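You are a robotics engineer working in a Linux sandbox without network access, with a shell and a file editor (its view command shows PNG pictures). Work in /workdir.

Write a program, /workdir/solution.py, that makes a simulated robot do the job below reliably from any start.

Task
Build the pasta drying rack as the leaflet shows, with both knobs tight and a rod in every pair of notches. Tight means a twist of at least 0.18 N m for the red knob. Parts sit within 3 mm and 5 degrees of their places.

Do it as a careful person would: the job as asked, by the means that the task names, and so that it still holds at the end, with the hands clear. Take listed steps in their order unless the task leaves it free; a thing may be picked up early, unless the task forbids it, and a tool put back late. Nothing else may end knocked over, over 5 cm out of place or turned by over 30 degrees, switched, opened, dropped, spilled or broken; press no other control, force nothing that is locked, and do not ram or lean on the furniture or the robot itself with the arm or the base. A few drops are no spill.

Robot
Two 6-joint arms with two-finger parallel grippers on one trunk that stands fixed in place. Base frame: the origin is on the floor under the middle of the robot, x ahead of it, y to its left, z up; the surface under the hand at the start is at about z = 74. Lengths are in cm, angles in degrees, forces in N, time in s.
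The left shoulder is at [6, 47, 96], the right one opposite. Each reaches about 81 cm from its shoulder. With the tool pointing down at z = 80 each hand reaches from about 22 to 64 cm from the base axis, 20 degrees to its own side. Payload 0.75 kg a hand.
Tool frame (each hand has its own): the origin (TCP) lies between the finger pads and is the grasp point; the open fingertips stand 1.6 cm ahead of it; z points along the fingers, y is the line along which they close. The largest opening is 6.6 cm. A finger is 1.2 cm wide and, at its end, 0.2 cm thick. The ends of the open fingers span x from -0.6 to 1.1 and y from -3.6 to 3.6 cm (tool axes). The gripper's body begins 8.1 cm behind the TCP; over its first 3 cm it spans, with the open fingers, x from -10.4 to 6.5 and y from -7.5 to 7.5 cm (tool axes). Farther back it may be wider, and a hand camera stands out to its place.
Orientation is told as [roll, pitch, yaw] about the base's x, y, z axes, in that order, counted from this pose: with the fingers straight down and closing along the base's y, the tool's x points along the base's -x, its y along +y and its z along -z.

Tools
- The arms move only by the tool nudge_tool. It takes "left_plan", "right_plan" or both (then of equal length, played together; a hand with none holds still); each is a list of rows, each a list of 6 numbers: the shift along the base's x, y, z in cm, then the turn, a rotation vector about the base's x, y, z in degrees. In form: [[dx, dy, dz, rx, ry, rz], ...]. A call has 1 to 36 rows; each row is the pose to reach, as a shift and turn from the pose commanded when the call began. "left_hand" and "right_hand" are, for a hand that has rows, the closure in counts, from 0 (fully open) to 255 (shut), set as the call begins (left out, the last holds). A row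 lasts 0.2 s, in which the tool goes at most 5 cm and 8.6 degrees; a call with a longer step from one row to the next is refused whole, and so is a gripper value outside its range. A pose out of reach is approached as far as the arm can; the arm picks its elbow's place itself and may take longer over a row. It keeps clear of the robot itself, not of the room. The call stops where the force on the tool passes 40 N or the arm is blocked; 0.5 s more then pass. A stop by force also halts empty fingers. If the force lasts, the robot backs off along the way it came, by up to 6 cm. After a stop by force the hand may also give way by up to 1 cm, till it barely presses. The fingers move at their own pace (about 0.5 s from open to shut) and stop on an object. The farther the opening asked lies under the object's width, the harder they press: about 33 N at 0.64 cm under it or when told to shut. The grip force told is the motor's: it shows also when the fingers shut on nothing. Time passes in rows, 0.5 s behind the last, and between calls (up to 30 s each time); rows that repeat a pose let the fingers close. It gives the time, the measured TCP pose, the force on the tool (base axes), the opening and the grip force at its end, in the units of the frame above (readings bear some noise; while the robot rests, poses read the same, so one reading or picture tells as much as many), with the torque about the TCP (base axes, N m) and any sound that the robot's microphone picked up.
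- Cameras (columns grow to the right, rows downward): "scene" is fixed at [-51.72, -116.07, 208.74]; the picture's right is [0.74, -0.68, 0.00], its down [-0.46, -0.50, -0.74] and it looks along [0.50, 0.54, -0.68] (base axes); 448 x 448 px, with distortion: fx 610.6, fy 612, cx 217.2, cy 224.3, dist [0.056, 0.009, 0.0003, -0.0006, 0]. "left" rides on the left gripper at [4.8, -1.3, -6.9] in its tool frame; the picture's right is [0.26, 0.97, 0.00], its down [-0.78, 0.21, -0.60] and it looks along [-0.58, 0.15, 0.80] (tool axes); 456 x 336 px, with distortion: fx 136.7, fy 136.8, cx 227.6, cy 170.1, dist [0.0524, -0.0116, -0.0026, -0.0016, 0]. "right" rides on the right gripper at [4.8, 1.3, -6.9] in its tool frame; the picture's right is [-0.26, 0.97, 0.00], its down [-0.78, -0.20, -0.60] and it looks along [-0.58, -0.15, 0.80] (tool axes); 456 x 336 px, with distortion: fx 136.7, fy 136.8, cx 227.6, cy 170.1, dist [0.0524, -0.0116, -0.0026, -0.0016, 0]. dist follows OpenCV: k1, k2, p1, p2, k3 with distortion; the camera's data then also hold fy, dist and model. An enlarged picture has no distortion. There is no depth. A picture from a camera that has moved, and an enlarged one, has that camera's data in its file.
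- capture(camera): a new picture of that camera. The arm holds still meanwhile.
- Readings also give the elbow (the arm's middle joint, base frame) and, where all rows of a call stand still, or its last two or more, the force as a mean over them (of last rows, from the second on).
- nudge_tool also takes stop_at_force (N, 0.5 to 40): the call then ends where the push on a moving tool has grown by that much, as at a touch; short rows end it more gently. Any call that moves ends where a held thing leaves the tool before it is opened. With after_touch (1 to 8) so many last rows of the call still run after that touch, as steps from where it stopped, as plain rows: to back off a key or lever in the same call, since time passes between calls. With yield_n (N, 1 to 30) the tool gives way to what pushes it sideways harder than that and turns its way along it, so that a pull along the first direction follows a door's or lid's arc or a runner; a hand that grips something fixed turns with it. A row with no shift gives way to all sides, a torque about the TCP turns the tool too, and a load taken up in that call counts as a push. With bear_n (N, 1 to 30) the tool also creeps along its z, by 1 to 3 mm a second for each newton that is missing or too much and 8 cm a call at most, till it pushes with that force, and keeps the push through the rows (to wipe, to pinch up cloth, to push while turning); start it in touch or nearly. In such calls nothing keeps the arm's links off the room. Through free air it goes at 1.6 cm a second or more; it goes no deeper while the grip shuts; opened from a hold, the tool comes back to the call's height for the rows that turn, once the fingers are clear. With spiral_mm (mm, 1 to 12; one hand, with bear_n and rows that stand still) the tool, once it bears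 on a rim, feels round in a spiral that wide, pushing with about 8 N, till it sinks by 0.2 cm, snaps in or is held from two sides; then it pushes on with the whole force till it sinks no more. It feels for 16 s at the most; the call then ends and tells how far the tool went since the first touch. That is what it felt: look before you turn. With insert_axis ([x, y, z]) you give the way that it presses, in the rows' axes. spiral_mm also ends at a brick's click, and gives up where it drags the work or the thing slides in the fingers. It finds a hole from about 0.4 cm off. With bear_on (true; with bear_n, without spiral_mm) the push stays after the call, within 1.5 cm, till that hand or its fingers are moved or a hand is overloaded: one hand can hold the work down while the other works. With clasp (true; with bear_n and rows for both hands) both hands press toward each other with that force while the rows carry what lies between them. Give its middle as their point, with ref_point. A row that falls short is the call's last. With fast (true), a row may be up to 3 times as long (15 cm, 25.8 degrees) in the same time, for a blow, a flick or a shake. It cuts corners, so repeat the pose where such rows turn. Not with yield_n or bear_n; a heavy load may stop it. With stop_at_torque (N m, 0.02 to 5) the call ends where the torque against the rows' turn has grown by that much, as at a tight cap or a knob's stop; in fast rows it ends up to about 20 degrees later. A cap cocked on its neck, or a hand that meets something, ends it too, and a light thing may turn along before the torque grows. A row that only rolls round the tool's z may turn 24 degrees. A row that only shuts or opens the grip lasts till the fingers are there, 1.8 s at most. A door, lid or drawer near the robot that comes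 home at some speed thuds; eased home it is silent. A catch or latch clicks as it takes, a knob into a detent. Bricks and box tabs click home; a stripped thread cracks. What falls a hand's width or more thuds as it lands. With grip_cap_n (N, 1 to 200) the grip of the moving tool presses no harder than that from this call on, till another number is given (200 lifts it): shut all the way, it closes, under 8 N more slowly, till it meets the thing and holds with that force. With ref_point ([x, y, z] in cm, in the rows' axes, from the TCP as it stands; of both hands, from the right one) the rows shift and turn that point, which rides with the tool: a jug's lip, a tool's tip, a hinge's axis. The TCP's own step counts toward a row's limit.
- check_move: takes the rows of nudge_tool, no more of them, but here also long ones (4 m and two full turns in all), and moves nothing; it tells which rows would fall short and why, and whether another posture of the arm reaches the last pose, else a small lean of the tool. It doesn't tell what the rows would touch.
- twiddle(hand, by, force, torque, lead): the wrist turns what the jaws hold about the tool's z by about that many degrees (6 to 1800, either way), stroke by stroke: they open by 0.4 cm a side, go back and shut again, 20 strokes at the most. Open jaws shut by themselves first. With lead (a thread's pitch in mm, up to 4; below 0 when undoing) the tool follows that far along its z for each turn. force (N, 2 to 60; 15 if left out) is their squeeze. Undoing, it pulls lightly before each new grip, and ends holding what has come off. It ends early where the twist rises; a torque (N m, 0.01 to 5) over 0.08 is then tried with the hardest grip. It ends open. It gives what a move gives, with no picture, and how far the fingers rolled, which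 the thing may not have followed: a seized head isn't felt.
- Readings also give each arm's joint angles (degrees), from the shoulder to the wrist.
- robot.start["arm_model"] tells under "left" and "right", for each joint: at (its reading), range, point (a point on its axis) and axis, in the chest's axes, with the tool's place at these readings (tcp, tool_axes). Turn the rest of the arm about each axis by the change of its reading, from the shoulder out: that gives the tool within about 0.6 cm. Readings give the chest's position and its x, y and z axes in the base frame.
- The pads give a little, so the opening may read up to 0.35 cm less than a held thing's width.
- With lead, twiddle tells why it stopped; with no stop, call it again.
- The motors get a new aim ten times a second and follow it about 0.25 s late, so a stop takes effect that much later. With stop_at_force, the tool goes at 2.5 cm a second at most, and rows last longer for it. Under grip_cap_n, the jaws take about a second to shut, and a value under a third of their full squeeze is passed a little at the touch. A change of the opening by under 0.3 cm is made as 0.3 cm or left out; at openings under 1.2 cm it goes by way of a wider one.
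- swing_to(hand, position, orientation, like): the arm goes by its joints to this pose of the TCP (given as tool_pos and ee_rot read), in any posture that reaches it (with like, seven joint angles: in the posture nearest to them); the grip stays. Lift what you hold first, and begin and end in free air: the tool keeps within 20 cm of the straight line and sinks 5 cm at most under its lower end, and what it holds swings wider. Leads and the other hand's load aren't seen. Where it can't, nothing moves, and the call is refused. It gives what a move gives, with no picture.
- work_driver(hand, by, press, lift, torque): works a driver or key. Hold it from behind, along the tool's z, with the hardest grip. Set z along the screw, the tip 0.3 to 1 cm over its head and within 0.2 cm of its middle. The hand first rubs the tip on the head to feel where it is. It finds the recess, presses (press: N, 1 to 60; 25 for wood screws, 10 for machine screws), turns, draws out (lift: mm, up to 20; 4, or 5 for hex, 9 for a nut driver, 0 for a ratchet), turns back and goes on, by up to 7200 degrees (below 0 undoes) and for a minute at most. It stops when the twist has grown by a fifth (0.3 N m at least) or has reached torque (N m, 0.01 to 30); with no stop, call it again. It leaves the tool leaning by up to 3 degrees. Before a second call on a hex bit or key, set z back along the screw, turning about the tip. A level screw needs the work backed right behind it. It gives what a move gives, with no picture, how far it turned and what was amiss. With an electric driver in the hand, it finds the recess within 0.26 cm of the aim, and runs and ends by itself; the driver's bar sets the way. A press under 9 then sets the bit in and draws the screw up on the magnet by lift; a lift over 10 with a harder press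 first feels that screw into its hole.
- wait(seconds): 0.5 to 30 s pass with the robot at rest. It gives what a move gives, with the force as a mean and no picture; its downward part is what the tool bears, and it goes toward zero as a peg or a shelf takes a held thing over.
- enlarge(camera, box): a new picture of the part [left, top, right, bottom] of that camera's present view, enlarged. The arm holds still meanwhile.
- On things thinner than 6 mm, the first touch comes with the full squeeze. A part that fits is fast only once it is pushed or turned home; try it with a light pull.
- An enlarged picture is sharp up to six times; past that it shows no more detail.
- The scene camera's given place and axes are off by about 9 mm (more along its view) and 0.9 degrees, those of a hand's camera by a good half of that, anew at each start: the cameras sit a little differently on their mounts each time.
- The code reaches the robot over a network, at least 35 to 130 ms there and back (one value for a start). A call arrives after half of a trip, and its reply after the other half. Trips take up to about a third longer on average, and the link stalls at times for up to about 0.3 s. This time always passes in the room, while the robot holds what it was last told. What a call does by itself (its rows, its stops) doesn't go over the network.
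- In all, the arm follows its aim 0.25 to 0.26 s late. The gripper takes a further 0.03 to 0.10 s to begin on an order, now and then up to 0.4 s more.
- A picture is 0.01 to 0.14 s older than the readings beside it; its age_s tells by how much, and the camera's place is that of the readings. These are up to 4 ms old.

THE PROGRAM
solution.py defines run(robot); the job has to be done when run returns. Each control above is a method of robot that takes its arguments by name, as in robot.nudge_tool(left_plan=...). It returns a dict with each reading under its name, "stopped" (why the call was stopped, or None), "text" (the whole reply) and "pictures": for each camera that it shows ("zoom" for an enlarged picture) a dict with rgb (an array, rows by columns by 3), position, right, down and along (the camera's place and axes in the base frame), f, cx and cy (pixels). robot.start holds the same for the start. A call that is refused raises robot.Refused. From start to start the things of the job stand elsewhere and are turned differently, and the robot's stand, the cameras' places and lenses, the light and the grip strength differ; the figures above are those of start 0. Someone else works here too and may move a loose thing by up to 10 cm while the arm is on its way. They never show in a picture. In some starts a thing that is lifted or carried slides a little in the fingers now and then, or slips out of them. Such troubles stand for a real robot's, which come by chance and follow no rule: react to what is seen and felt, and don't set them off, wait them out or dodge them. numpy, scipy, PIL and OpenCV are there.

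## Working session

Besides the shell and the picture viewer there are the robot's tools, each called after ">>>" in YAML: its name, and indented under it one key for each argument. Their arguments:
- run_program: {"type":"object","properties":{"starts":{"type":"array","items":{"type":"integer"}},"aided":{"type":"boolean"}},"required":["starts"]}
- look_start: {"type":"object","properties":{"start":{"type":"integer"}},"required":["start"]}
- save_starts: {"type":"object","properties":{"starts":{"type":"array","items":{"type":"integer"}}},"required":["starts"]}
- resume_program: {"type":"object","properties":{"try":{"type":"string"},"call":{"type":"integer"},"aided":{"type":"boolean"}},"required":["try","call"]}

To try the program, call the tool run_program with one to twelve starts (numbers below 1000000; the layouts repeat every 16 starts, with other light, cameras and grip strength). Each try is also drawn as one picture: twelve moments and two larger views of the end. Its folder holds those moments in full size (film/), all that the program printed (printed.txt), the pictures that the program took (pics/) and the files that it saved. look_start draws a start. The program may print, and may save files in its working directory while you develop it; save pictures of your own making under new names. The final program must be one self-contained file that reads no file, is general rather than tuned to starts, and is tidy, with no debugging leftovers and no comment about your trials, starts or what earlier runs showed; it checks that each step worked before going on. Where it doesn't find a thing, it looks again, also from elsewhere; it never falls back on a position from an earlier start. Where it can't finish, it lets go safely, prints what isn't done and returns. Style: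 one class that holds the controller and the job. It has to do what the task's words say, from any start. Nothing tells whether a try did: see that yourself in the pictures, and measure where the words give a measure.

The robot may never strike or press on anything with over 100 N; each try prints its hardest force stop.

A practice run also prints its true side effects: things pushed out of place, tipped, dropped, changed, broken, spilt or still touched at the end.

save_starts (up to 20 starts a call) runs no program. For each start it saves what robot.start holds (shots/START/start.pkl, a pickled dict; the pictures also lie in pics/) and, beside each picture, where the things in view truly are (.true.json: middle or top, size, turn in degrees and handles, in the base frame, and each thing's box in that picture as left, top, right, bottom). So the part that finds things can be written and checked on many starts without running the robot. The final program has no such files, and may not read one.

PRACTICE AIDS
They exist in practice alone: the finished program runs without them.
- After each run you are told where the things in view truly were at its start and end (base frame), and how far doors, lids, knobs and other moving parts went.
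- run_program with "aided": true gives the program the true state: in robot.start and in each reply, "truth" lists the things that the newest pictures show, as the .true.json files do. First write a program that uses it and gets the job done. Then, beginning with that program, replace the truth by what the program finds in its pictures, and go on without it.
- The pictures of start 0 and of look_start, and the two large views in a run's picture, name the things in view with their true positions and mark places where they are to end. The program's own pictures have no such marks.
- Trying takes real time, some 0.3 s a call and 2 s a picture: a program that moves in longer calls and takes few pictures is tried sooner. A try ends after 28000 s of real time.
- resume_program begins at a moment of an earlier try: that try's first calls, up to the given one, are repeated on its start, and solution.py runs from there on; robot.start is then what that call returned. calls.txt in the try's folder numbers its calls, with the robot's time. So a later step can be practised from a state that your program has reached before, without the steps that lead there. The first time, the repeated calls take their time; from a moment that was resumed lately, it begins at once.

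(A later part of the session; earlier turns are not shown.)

>>> run_program:
  starts: [59,60,61,62,63,64,65,66,67,68,69,70]

```text
start 59: the program ran to its end; ended at 353 s after 283 calls; force stops 0; side effects: none; picture: runs/053_start59/film.png
truly, at the start (base frame, cm): rack base middle [55.5, -1.0, 75.5], turned -82.0 degrees; flour tray middle [63.4, -43.0, 74.9], turned 66.0 degrees; square upright middle [52.4, -22.0, 75.3], turned -88.0 degrees; notched bearer middle [35.0, -1.4, 74.9], turned -90.0 degrees; square upright middle [53.6, -27.7, 75.3], turned -97.0 degrees; notched bearer middle [42.4, 0.3, 74.9], turned -88.0 degrees; drying rod middle [44.8, 40.9, 75.6], turned 1.0 degrees; drying rod middle [61.3, 50.1, 74.7], turned 0.0 degrees; drying rod middle [44.8, 34.5, 75.6], turned 1.0 degrees; drying rod middle [44.9, 31.3, 75.6], turned 1.0 degrees; drying rod middle [44.9, 28.1, 75.6], turned 1.0 degrees; drying rod middle [44.9, 24.9, 75.6], turned 1.0 degrees; drying rod middle [45.0, 21.7, 75.6], turned 1.0 degrees; drying rod middle [45.0, 18.5, 75.6], turned 1.0 degrees; red knob middle [35.1, -18.9, 75.1], turned -122.0 degrees; red knob middle [45.3, -34.2, 75.1], turned 37.0 degrees
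truly, at the end (base frame, cm): rack base middle [47.3, -32.1, 75.5], turned -93.0 degrees; flour tray middle [47.5, -32.3, 77.5], turned -93.0 degrees; square upright middle [48.0, -20.6, 85.4], turned -93.0 degrees; notched bearer middle [46.6, -43.6, 94.5], turned -4.0 degrees; square upright middle [46.6, -43.6, 85.4], turned -94.0 degrees; notched bearer middle [48.0, -20.7, 94.5], turned 177.0 degrees; drying rod middle [44.8, 40.9, 75.6], turned 1.0 degrees; drying rod middle [61.3, 50.1, 74.7], turned 0.0 degrees; drying rod middle [44.8, 34.5, 75.6], turned 1.0 degrees; drying rod middle [44.9, 31.3, 75.6], turned 1.0 degrees; drying rod middle [44.9, 28.1, 75.6], turned 1.0 degrees; drying rod middle [44.9, 24.9, 75.6], turned 1.0 degrees; drying rod middle [45.0, 21.7, 75.6], turned 1.0 degrees; drying rod middle [45.0, 18.5, 75.6], turned 1.0 degrees; red knob middle [45.0, -50.6, 75.1], turned 117.0 degrees; red knob middle [33.1, -23.0, 75.1], turned -83.0 degrees
257 knob 2 is not where it was
EXC

start 60: the program ran to its end; ended at 983 s after 692 calls; force stops 0; side effects: none; picture: runs/053_start60/film.png
truly, at the start (base frame, cm): rack base middle [42.8, 6.9, 75.5], turned 101.0 degrees; flour tray middle [55.9, -34.8, 74.9], turned -27.0 degrees; square upright middle [42.9, -14.6, 75.3], turned -80.0 degrees; notched bearer middle [23.3, 6.5, 74.9], turned -86.0 degrees; square upright middle [43.0, -21.0, 75.3], turned -89.0 degrees; notched bearer middle [29.1, 6.2, 74.9], turned -94.0 degrees; drying rod middle [48.6, 48.8, 75.6], turned 4.0 degrees; drying rod middle [48.8, 45.6, 75.6], turned 4.0 degrees; drying rod middle [47.7, 57.0, 74.7], turned -175.0 degrees; drying rod middle [49.2, 39.2, 75.6],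 turned 4.0 degrees; drying rod middle [49.5, 36.0, 75.6], turned 4.0 degrees; drying rod middle [49.7, 32.8, 75.6], turned 4.0 degrees; drying rod middle [49.9, 29.7, 75.6], turned 4.0 degrees; drying rod middle [50.1, 26.5, 75.6], turned 4.0 degrees; red knob middle [24.8, -23.3, 75.1], turned 26.0 degrees; red knob middle [26.1, -12.3, 75.1], turned 76.0 degrees
truly, at the end (base frame, cm): rack base middle [38.4, -25.8, 75.5], turned 68.0 degrees; flour tray middle [38.4, -26.0, 77.5], turned 68.0 degrees; square upright middle [42.7, -15.1, 85.4], turned -111.0 degrees; notched bearer middle [42.7, -15.1, 94.5], turned -22.0 degrees; square upright middle [34.1, -36.5, 85.4], turned -22.0 degrees; notched bearer middle [34.1, -36.5, 94.5], turned -23.0 degrees; drying rod middle [41.4, -27.0, 95.0], turned -112.0 degrees; drying rod middle [35.4, -24.7, 95.0], turned 68.0 degrees; drying rod middle [30.3, -22.5, 95.0], turned 68.0 degrees; drying rod middle [49.1, -30.3, 95.0], turned -112.0 degrees; drying rod middle [27.7, -21.4, 95.0], turned -112.0 degrees; drying rod middle [46.5, -29.2, 95.0], turned -112.0 degrees; drying rod middle [43.9, -28.2, 95.0], turned -112.0 degrees; drying rod middle [32.8, -23.5, 95.0], turned -112.0 degrees; red knob middle [34.1, -36.5, 96.5], turned 29.0 degrees; red knob middle [42.7, -15.1, 96.5], turned 109.0 degrees
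The rack is built.

start 61: the program ran to its end; ended at 826 s after 596 calls; force stops 0; side effects: none; picture: runs/053_start61/film.png
truly, at the start (base frame, cm): rack base middle [49.5, 6.9, 75.5], turned -84.0 degrees; flour tray middle [50.8, -30.6, 74.9], turned -4.0 degrees; square upright middle [45.8, -14.1, 75.3], turned -86.0 degrees; notched bearer middle [29.1, 1.4, 74.9], turned -79.0 degrees; square upright middle [52.6, -19.8, 75.3], turned -85.0 degrees; notched bearer middle [38.2, 6.8, 74.9], turned -92.0 degrees; drying rod middle [44.0, 47.7, 75.6], turned 0.0 degrees; drying rod middle [44.0, 44.5, 75.6], turned 0.0 degrees; drying rod middle [47.2, 52.5, 74.7], turned -4.0 degrees; drying rod middle [44.0, 38.1, 75.6], turned 0.0 degrees; drying rod middle [44.0, 34.9, 75.6], turned 0.0 degrees; drying rod middle [49.7, 60.6, 74.7], turned -7.0 degrees; drying rod middle [44.0, 28.5, 75.6], turned 0.0 degrees; drying rod middle [44.0, 25.3, 75.6], turned 0.0 degrees; red knob middle [35.2, -24.3, 75.1], turned -25.0 degrees; red knob middle [36.9, -35.6, 75.1], turned -135.0 degrees
truly, at the end (base frame, cm): rack base middle [49.7, -33.9, 75.5], turned -82.0 degrees; flour tray middle [49.9, -34.0, 77.5], turned 98.0 degrees; square upright middle [48.2, -22.5, 85.4], turned -81.0 degrees; notched bearer middle [48.2, -22.5, 94.5], turned 7.0 degrees; square upright middle [51.3, -45.3, 85.4], turned -81.0 degrees; notched bearer middle [51.3, -45.3, 94.5], turned -173.0 degrees; drying rod middle [58.5, -32.8, 95.0], turned 98.0 degrees; drying rod middle [41.0, -35.1, 95.0], turned 98.0 degrees; drying rod middle [47.2, 52.5, 74.7], turned -4.0 degrees; drying rod middle [38.2, -35.4, 95.0], turned -82.0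 degrees; drying rod middle [61.2, -32.4, 95.0], turned -82.0 degrees; drying rod middle [49.7, 60.6, 74.7], turned -7.0 degrees; drying rod middle [44.1, 31.0, 75.6], turned -3.0 degrees; drying rod middle [43.9, 27.8, 75.6], turned -3.0 degrees; red knob middle [48.2, -22.5, 96.5], turned 99.0 degrees; red knob middle [51.3, -45.3, 96.5], turned 79.0 degrees
570 rod 5 could not be gripped
EXC

start 62: the program ran to its end; ended at 973 s after 719 calls; force stops 0; side effects: none; picture: runs/053_start62/film.png
truly, at the start (base frame, cm): rack base middle [48.9, -10.7, 75.5], turned 88.0 degrees; flour tray middle [53.5, -49.7, 74.9], turned -151.0 degrees; square upright middle [55.3, -30.8, 75.3], turned -91.0 degrees; notched bearer middle [27.6, -6.7, 74.9], turned -89.0 degrees; square upright middle [51.1, -37.8, 75.3], turned -92.0 degrees; notched bearer middle [37.0, -16.8, 74.9], turned -86.0 degrees; drying rod middle [41.6, 38.4, 74.7], turned 4.0 degrees; drying rod middle [45.4, 28.6, 75.6], turned 6.0 degrees; drying rod middle [45.7, 25.4, 75.6], turned 6.0 degrees; drying rod middle [46.0, 22.3, 75.6], turned 6.0 degrees; drying rod middle [46.4, 19.1, 75.6], turned 6.0 degrees; drying rod middle [46.7, 15.9, 75.6], turned 6.0 degrees; drying rod middle [47.0, 12.7, 75.6], turned 6.0 degrees; drying rod middle [47.4, 9.5, 75.6], turned 6.0 degrees; red knob middle [30.3, -30.5, 75.1], turned -136.0 degrees; red knob middle [34.2, -38.4, 75.1], turned 115.0 degrees
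truly, at the end (base frame, cm): rack base middle [45.5, -16.9, 75.5], turned 125.0 degrees; flour tray middle [45.4, -16.8, 77.5], turned -56.0 degrees; square upright middle [38.9, -7.5, 85.4], turned -54.0 degrees; notched bearer middle [38.9, -7.5, 94.5], turned -145.0 degrees; square upright middle [52.1, -26.3, 85.4], turned -54.0 degrees; notched bearer middle [52.1, -26.3, 94.5], turned 35.0 degrees; drying rod middle [48.1, -15.0, 95.0], turned -55.0 degrees; drying rod middle [40.6, -20.4, 95.0], turned -55.0 degrees; drying rod middle [35.9, -23.4, 95.0], turned -55.0 degrees; drying rod middle [38.3, -21.9, 95.0], turned 125.0 degrees; drying rod middle [54.9, -10.3, 95.0], turned 125.0 degrees; drying rod middle [52.7, -11.8, 95.0], turned -55.0 degrees; drying rod middle [42.8, -18.7, 95.0], turned -55.0 degrees; drying rod middle [50.4, -13.4, 95.0], turned -55.0 degrees; red knob middle [52.1, -26.3, 96.5], turned -98.0 degrees; rod cradle middle [46.0, 21.1, 75.0], turned -84.0 degrees
84 tray 1 can't be fitted as it is held
105 tray 1 can't be fitted as it is held
The rack is built.

start 63: the program ran to its end; ended at 902 s after 656 calls; force stops 0; side effects: none; picture: runs/053_start63/film.png
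truly, at the start (base frame, cm): rack base middle [47.7, -10.3, 75.5], turned -49.0 degrees; flour tray middle [46.6, -49.5, 74.9], turned -147.0 degrees; square upright middle [38.4, -29.8, 75.3], turned -86.0 degrees; notched bearer middle [25.7, -4.0, 74.9], turned -87.0 degrees; square upright middle [39.1, -36.0, 75.3], turned -87.0 degrees; notched bearer middle [30.8, -11.0, 74.9], turned -90.0 degrees; drying rod middle [45.3, 46.9, 74.7], turned 148.0 degrees; drying rod middle [41.2, 29.3, 75.6], turned 8.0 degrees; drying rod middle [41.7, 26.1, 75.6], turned 8.0 degrees; drying rod middle [42.1, 23.0, 75.6], turned 8.0 degrees; drying rod middle [42.6, 19.8, 75.6], turned 8.0 degrees; drying rod middle [43.1, 16.6, 75.6], turned 8.0 degrees; drying rod middle [43.5, 13.5, 75.6], turned 8.0 degrees; drying rod middle [44.0, 10.3, 75.6], turned 8.0 degrees; red knob middle [28.0, -43.9, 75.1], turned 127.0 degrees; red knob middle [29.4, -51.7, 75.1], turned 135.0 degrees
truly, at the end (base frame, cm): rack base middle [43.7, -14.8, 75.5], turned -48.0 degrees; flour tray middle [43.6, -14.8, 77.5], turned 132.0 degrees; square upright middle [51.4, -23.4, 85.4], turned -47.0 degrees; notched bearer middle [51.4, -23.4, 94.5], turned 41.0 degrees; square upright middle [36.1, -6.3, 85.4], turned -47.0 degrees; notched bearer middle [36.1, -6.3, 94.5], turned -139.0 degrees; drying rod middle [41.5, -17.1, 95.0], turned -48.0 degrees; drying rod middle [48.3, -11.0, 95.0], turned 132.0 degrees; drying rod middle [37.3, -20.9, 95.0], turned 132.0 degrees; drying rod middle [50.4, -9.1, 95.0], turned 132.0 degrees; drying rod middle [35.2, -22.7, 95.0], turned 132.0 degrees; drying rod middle [52.5, -7.2, 95.0], turned 132.0 degrees; drying rod middle [39.3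, -18.9, 95.0], turned 132.0 degrees; drying rod middle [46.3, -12.9, 95.0], turned -48.0 degrees; red knob middle [36.1, -6.3, 96.5], turned -165.0 degrees; red knob middle [51.4, -23.4, 96.5], turned -159.0 degrees
The rack is built.

start 64: the program ran to its end; ended at 914 s after 695 calls; force stops 0; side effects: none; picture: runs/053_start64/film.png
truly, at the start (base frame, cm): rack base middle [47.5, -8.9, 75.5], turned -83.0 degrees; flour tray middle [40.9, -53.6, 74.9], turned -103.0 degrees; square upright middle [34.9, -30.6, 75.3], turned -80.0 degrees; notched bearer middle [23.1, -11.3, 74.9], turned -89.0 degrees; square upright middle [42.8, -36.5, 75.3], turned -90.0 degrees; notched bearer middle [31.5, -9.8, 74.9], turned 84.0 degrees; drying rod middle [45.7, 39.5, 74.7], turned -170.0 degrees; drying rod middle [44.0, 28.8, 75.6], turned -2.0 degrees; drying rod middle [43.9, 25.6, 75.6], turned -2.0 degrees; drying rod middle [43.8, 22.4, 75.6], turned -2.0 degrees; drying rod middle [43.7, 19.2, 75.6], turned -2.0 degrees; drying rod middle [43.6, 16.0, 75.6], turned -2.0 degrees; drying rod middle [43.6, 12.8, 75.6], turned -2.0 degrees; drying rod middle [43.5, 9.6, 75.6], turned -2.0 degrees; red knob middle [28.8, -51.2, 75.1], turned 162.0 degrees; red knob middle [27.1, -46.1, 75.1], turned -177.0 degrees
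truly, at the end (base frame, cm): rack base middle [43.7, -22.2, 75.5], turned -79.0 degrees; flour tray middle [43.8, -22.3, 77.5], turned -79.0 degrees; square upright middle [45.8, -33.5, 85.4], turned -78.0 degrees; notched bearer middle [45.8, -33.5, 94.5], turned -170.0 degrees; square upright middle [41.5, -10.9, 85.4], turned -79.0 degrees; notched bearer middle [41.5, -10.9, 94.5], turned 11.0 degrees; drying rod middle [40.5, -22.8, 95.0], turned 101.0 degrees; drying rod middle [49.5, -21.0, 95.0], turned -79.0 degrees; drying rod middle [52.3, -20.4, 95.0], turned -79.0 degrees; drying rod middle [55.0, -20.0, 95.0], turned -79.0 degrees; drying rod middle [32.2, -24.1, 95.0], turned -79.0 degrees; drying rod middle [35.0, -23.7, 95.0], turned -79.0 degrees; drying rod middle [37.7, -23.2, 95.0], turned -79.0 degrees; drying rod middle [46.8, -21.5, 95.0], turned -79.0 degrees; red knob middle [45.8, -33.5, 96.5], turned -159.0 degrees; red knob middle [41.5, -10.9, 96.5], turned -115.0 degrees
The rack is built.

start 65: the program ran to its end; ended at 935 s after 701 calls; force stops 0; side effects: none; picture: runs/053_start65/film.png
truly, at the start (base frame, cm): rack base middle [49.0, -7.3, 75.5], turned -91.0 degrees; flour tray middle [39.0, -52.4, 74.9], turned 84.0 degrees; square upright middle [46.1, -25.9, 75.3], turned -88.0 degrees; notched bearer middle [27.8, -5.4, 74.9], turned -92.0 degrees; square upright middle [45.8, -35.2, 75.3], turned -89.0 degrees; notched bearer middle [36.9, -8.5, 74.9], turned -96.0 degrees; drying rod middle [45.0, 35.8, 75.6], turned -1.0 degrees; drying rod middle [45.0, 32.6, 75.6], turned -1.0 degrees; drying rod middle [42.6, 46.3, 74.7], turned -11.0 degrees; drying rod middle [44.9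, 26.2, 75.6], turned -1.0 degrees; drying rod middle [44.8, 23.0, 75.6], turned -1.0 degrees; drying rod middle [44.8, 19.8, 75.6], turned -1.0 degrees; drying rod middle [44.7, 16.6, 75.6], turned -1.0 degrees; drying rod middle [44.7, 13.4, 75.6], turned -1.0 degrees; red knob middle [30.2, -38.4, 75.1], turned 113.0 degrees; red knob middle [30.9, -28.1, 75.1], turned -34.0 degrees
truly, at the end (base frame, cm): rack base middle [42.6, -20.5, 75.5], turned -89.0 degrees; flour tray middle [42.7, -20.7, 77.5], turned 91.0 degrees; square upright middle [42.4, -9.0, 85.4], turned -88.0 degrees; notched bearer middle [42.8, -32.0, 94.5], turned 1.0 degrees; square upright middle [42.8, -32.0, 85.4], turned -87.0 degrees; notched bearer middle [42.4, -9.1, 94.5], turned 0.0 degrees; drying rod middle [39.4, -20.6, 95.0], turned -89.0 degrees; drying rod middle [48.6, -20.3, 95.0], turned -89.0 degrees; drying rod middle [45.8, -20.3, 95.0], turned -89.0 degrees; drying rod middle [31.0, -20.8, 95.0], turned -89.0 degrees; drying rod middle [54.2, -20.2, 95.0], turned -89.0 degrees; drying rod middle [33.8, -20.7, 95.0], turned -89.0 degrees; drying rod middle [36.6, -20.6, 95.0], turned -89.0 degrees; drying rod middle [51.4, -20.3, 95.0], turned 91.0 degrees; red knob middle [42.4, -9.0, 96.5], turned -107.0 degrees; red knob middle [42.8, -32.0, 96.5], turned 16.0 degrees
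The rack is built.

start 66: the program ran to its end; ended at 992 s after 738 calls; force stops 0; side effects: none; picture: runs/053_start66/film.png
truly, at the start (base frame, cm): rack base middle [58.6, -6.7, 75.5], turned 87.0 degrees; flour tray middle [50.6, -48.8, 74.9], turned 166.0 degrees; square upright middle [53.2, -25.7, 75.3], turned -98.0 degrees; notched bearer middle [29.2, -9.8, 74.9], turned -94.0 degrees; square upright middle [51.8, -35.6, 75.3], turned -99.0 degrees; notched bearer middle [37.7, -11.2, 74.9], turned -85.0 degrees; drying rod middle [54.8, 45.4, 74.7], turned 171.0 degrees; drying rod middle [44.0, 34.5, 75.6], turned 0.0 degrees; drying rod middle [44.0, 31.3, 75.6], turned 0.0 degrees; drying rod middle [44.0, 28.1, 75.6], turned 0.0 degrees; drying rod middle [44.0, 24.9, 75.6], turned 0.0 degrees; drying rod middle [44.0, 21.7, 75.6], turned 0.0 degrees; drying rod middle [39.1, 11.4, 74.7], turned 0.0 degrees; drying rod middle [44.0, 15.3, 75.6], turned 0.0 degrees; red knob middle [46.0, -18.2, 75.1], turned 46.0 degrees; red knob middle [36.8, -34.1, 75.1], turned -7.0 degrees
truly, at the end (base frame, cm): rack base middle [51.6, -47.6, 75.5], turned 76.0 degrees; flour tray middle [51.7, -47.8, 77.5], turned -104.0 degrees; square upright middle [54.4, -36.5, 85.4], turned -103.0 degrees; notched bearer middle [54.3, -36.5, 94.5], turned 166.0 degrees; square upright middle [48.8, -58.8, 85.4], turned -103.0 degrees; notched bearer middle [48.8, -58.8, 94.5], turned -15.0 degrees; drying rod middle [48.5, -46.9, 95.0], turned 76.0 degrees; drying rod middle [57.4, -49.0, 95.0], turned 76.0 degrees; drying rod middle [60.1, -49.8, 95.0], turned -104.0 degrees; drying rod middle [43.0, -45.4, 95.0], turned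 76.0 degrees; drying rod middle [62.8, -50.5, 95.0], turned -104.0 degrees; drying rod middle [40.3, -44.8, 95.0], turned -104.0 degrees; drying rod middle [54.7, -48.4, 95.0], turned 76.0 degrees; drying rod middle [45.7, -46.2, 95.0], turned -104.0 degrees; red knob middle [54.4, -36.5, 96.5], turned -3.0 degrees; red knob middle [48.8, -58.8, 96.5], turned -176.0 degrees
158 upright 1 slipped out of the right hand
The rack is built.

start 67: the program ran to its end; ended at 897 s after 659 calls; force stops 0; side effects: none; picture: runs/053_start67/film.png
truly, at the start (base frame, cm): rack base middle [57.3, -16.6, 75.5], turned 97.0 degrees; flour tray middle [54.6, -57.6, 74.9], turned 38.0 degrees; square upright middle [56.1, -36.3, 75.3], turned -91.0 degrees; notched bearer middle [33.6, -13.9, 74.9], turned -82.0 degrees; square upright middle [51.1, -41.1, 75.3], turned -92.0 degrees; notched bearer middle [42.8, -18.3, 74.9], turned -88.0 degrees; drying rod middle [49.7, 26.5, 75.6], turned -4.0 degrees; drying rod middle [48.3, 41.4, 74.7], turned -28.0 degrees; drying rod middle [49.3, 20.1, 75.6], turned -4.0 degrees; drying rod middle [49.1, 16.9, 75.6], turned -4.0 degrees; drying rod middle [48.8, 13.7, 75.6], turned -4.0 degrees; drying rod middle [48.6, 10.5, 75.6], turned -4.0 degrees; drying rod middle [48.4, 7.3, 75.6], turned -4.0 degrees; drying rod middle [48.2, 4.1, 75.6], turned -4.0 degrees; red knob middle [35.6, -44.0, 75.1], turned 161.0 degrees; red knob middle [36.7, -50.5, 75.1], turned 103.0 degrees
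truly, at the end (base frame, cm): rack base middle [42.9, -19.0, 75.5], turned 107.0 degrees; flour tray middle [43.1, -19.0, 77.5], turned -73.0 degrees; square upright middle [39.6, -8.0, 85.4], turned -72.0 degrees; notched bearer middle [46.3, -29.9, 94.5], turned 17.0 degrees; square upright middle [46.3, -29.9, 85.4], turned -71.0 degrees; notched bearer middle [39.6, -8.0, 94.5], turned -163.0 degrees; drying rod middle [46.0, -18.0, 95.0], turned -73.0 degrees; drying rod middle [39.9, -19.9, 95.0], turned -73.0 degrees; drying rod middle [54.0, -15.5, 95.0], turned -73.0 degrees; drying rod middle [31.8, -22.4, 95.0], turned -73.0 degrees; drying rod middle [51.4, -16.5, 95.0], turned -73.0 degrees; drying rod middle [34.5, -21.6, 95.0], turned -73.0 degrees; drying rod middle [48.7, -17.3, 95.0], turned -73.0 degrees; drying rod middle [37.2, -20.7, 95.0], turned -73.0 degrees; red knob middle [39.6, -8.0, 96.5], turned -65.0 degrees; red knob middle [46.3, -29.9, 96.5], turned -154.0 degrees
The rack is built.

start 68: the program ran to its end; ended at 1017 s after 720 calls; force stops 0; side effects: none; picture: runs/053_start68/film.png
truly, at the start (base frame, cm): rack base middle [43.8, -13.4, 75.5], turned -95.0 degrees; flour tray middle [42.1, -61.4, 74.9], turned -22.0 degrees; square upright middle [45.5, -33.8, 75.3], turned -92.0 degrees; notched bearer middle [24.5, -19.1, 74.9], turned 95.0 degrees; square upright middle [44.1, -43.3, 75.3], turned -117.0 degrees; notched bearer middle [30.9, -17.6, 74.9], turned -85.0 degrees; drying rod middle [40.2, 27.6, 75.6], turned -4.0 degrees; drying rod middle [40.0, 24.4, 75.6], turned -4.0 degrees; drying rod middle [43.6, 39.8, 74.7], turned 161.0 degrees; drying rod middle [39.6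, 18.0, 75.6], turned -4.0 degrees; drying rod middle [39.4, 14.8, 75.6], turned -4.0 degrees; drying rod middle [39.2, 11.6, 75.6], turned -4.0 degrees; drying rod middle [39.0, 8.4, 75.6], turned -4.0 degrees; drying rod middle [38.8, 5.3, 75.6], turned -4.0 degrees; red knob middle [24.5, -56.2, 75.1], turned 82.0 degrees; red knob middle [23.1, -35.7, 75.1], turned 68.0 degrees
truly, at the end (base frame, cm): rack base middle [44.6, -20.4, 75.5], turned -68.0 degrees; flour tray middle [44.8, -20.5, 77.5], turned 112.0 degrees; square upright middle [40.4, -9.7, 85.4], turned -68.0 degrees; notched bearer middle [48.9, -31.1, 94.5], turned -160.0 degrees; square upright middle [48.9, -31.1, 85.4], turned -67.0 degrees; notched bearer middle [40.4, -9.7, 94.5], turned 20.0 degrees; drying rod middle [47.6, -19.2, 95.0], turned -68.0 degrees; drying rod middle [50.2, -18.1, 95.0], turned -68.0 degrees; drying rod middle [41.7, -21.6, 95.0], turned 112.0 degrees; drying rod middle [33.8, -24.6, 95.0], turned -68.0 degrees; drying rod middle [55.4, -16.1, 95.0], turned -69.0 degrees; drying rod middle [36.5, -23.6, 95.0], turned -68.0 degrees; drying rod middle [52.8, -17.1, 95.0], turned -68.0 degrees; drying rod middle [39.0, -22.5, 95.0], turned 112.0 degrees; red knob middle [40.4, -9.7, 96.5], turned 37.0 degrees; red knob middle [48.9, -31.1, 96.5], turned 91.0 degrees
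325 knob 2 has slid in the fingers
The rack is built.

start 69: the program ran to its end; ended at 79 s after 62 calls; force stops 0; side effects: none; picture: runs/053_start69/film.png
truly, at the start (base frame, cm): rack base middle [47.8, -9.2, 75.5], turned -88.0 degrees; flour tray middle [46.2, -50.0, 74.9], turned -70.0 degrees; square upright middle [46.4, -30.6, 75.3], turned -93.0 degrees; notched bearer middle [24.0, -7.8, 74.9], turned -89.0 degrees; square upright middle [40.9, -35.8, 75.3], turned -90.0 degrees; notched bearer middle [30.7, -8.8, 74.9], turned -89.0 degrees; drying rod middle [37.2, 32.1, 75.6], turned -1.0 degrees; drying rod middle [45.6, 40.3, 74.7], turned -175.0 degrees; drying rod middle [37.1, 25.7, 75.6], turned -1.0 degrees; drying rod middle [37.1, 22.5, 75.6], turned -1.0 degrees; drying rod middle [37.0, 19.3, 75.6], turned -1.0 degrees; drying rod middle [36.9, 16.1, 75.6], turned -1.0 degrees; drying rod middle [36.9, 12.9, 75.6], turned -1.0 degrees; drying rod middle [36.8, 9.7, 75.6], turned -1.0 degrees; red knob middle [25.9, -36.5, 75.1], turned -164.0 degrees; red knob middle [24.2, -43.2, 75.1], turned -142.0 degrees
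truly, at the end (base frame, cm): rack base middle [47.8, -9.2, 75.5], turned -88.0 degrees; flour tray middle [46.2, -50.0, 74.9], turned -70.0 degrees; square upright middle [37.6, -74.0, 75.3], turned -90.0 degrees; notched bearer middle [24.0, -7.8, 74.9], turned -89.0 degrees; square upright middle [37.8, -27.6, 75.3], turned -92.0 degrees; notched bearer middle [30.7, -8.8, 74.9], turned -89.0 degrees; drying rod middle [37.2, 32.1, 75.6], turned -1.0 degrees; drying rod middle [45.6, 40.3, 74.7], turned -175.0 degrees; drying rod middle [37.1, 25.7, 75.6], turned -1.0 degrees; drying rod middle [37.1, 22.5, 75.6], turned -1.0 degrees; drying rod middle [37.0, 19.3, 75.6], turned -1.0 degrees; drying rod middle [36.9, 16.1, 75.6], turned -1.0 degrees; drying rod middle [36.9, 12.9, 75.6], turned -1.0 degrees; drying rod middle [36.8, 9.7, 75.6], turned -1.0 degrees; red knob middle [25.9, -36.5, 75.1], turned -164.0 degrees; red knob middle [24.2, -43.2, 75.1], turned -142.0 degrees
41 upright 2 is not where it was
EXC

start 70: the program ran to its end; ended at 371 s after 290 calls; force stops 0; side effects: none; picture: runs/053_start70/film.png
truly, at the start (base frame, cm): rack base middle [44.4, 4.7, 75.5], turned -77.0 degrees; flour tray middle [54.9, -38.9, 74.9], turned 107.0 degrees; square upright middle [38.0, -15.7, 75.3], turned -81.0 degrees; notched bearer middle [23.3, 7.3, 74.9], turned -97.0 degrees; square upright middle [34.9, -23.8, 75.3], turned -96.0 degrees; notched bearer middle [30.6, 3.6, 74.9], turned -95.0 degrees; drying rod middle [47.2, 49.1, 75.6], turned -14.0 degrees; drying rod middle [46.4, 46.0, 75.6], turned -14.0 degrees; drying rod middle [45.6, 42.9, 75.6], turned -14.0 degrees; drying rod middle [44.9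, 39.8, 75.6], turned -14.0 degrees; drying rod middle [44.1, 36.7, 75.6], turned -14.0 degrees; drying rod middle [43.4, 33.6, 75.6], turned -14.0 degrees; drying rod middle [42.6, 30.5, 75.6], turned -14.0 degrees; drying rod middle [41.8, 27.4, 75.6], turned -14.0 degrees; red knob middle [23.4, -10.4, 75.1], turned 8.0 degrees; red knob middle [27.7, -32.5, 75.1], turned 135.0 degrees
truly, at the end (base frame, cm): rack base middle [43.9, -21.7, 75.5], turned -76.0 degrees; flour tray middle [44.1, -21.9, 77.5], turned -76.0 degrees; square upright middle [41.1, -10.6, 85.4], turned -76.0 degrees; notched bearer middle [41.1, -10.6, 94.5], turned 14.0 degrees; square upright middle [46.7, -32.9, 85.4], turned -77.0 degrees; notched bearer middle [46.7, -32.9, 94.5], turned 14.0 degrees; drying rod middle [47.2, 49.1, 75.6], turned -14.0 degrees; drying rod middle [46.4, 46.0, 75.6], turned -14.0 degrees; drying rod middle [45.6, 42.9, 75.6], turned -14.0 degrees; drying rod middle [44.9, 39.8, 75.6], turned -14.0 degrees; drying rod middle [44.1, 36.7, 75.6], turned -14.0 degrees; drying rod middle [43.4, 33.6, 75.6], turned -14.0 degrees; drying rod middle [42.6, 30.5, 75.6], turned -14.0 degrees; drying rod middle [41.8, 27.4, 75.6], turned -14.0 degrees; red knob middle [23.6, -25.1, 75.1], turned 39.0 degrees; red knob middle [24.4, -37.2, 75.1], turned 135.0 degrees
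139 upright 1 slipped out of the right hand
264 knob 2 is not where it was
EXC
```

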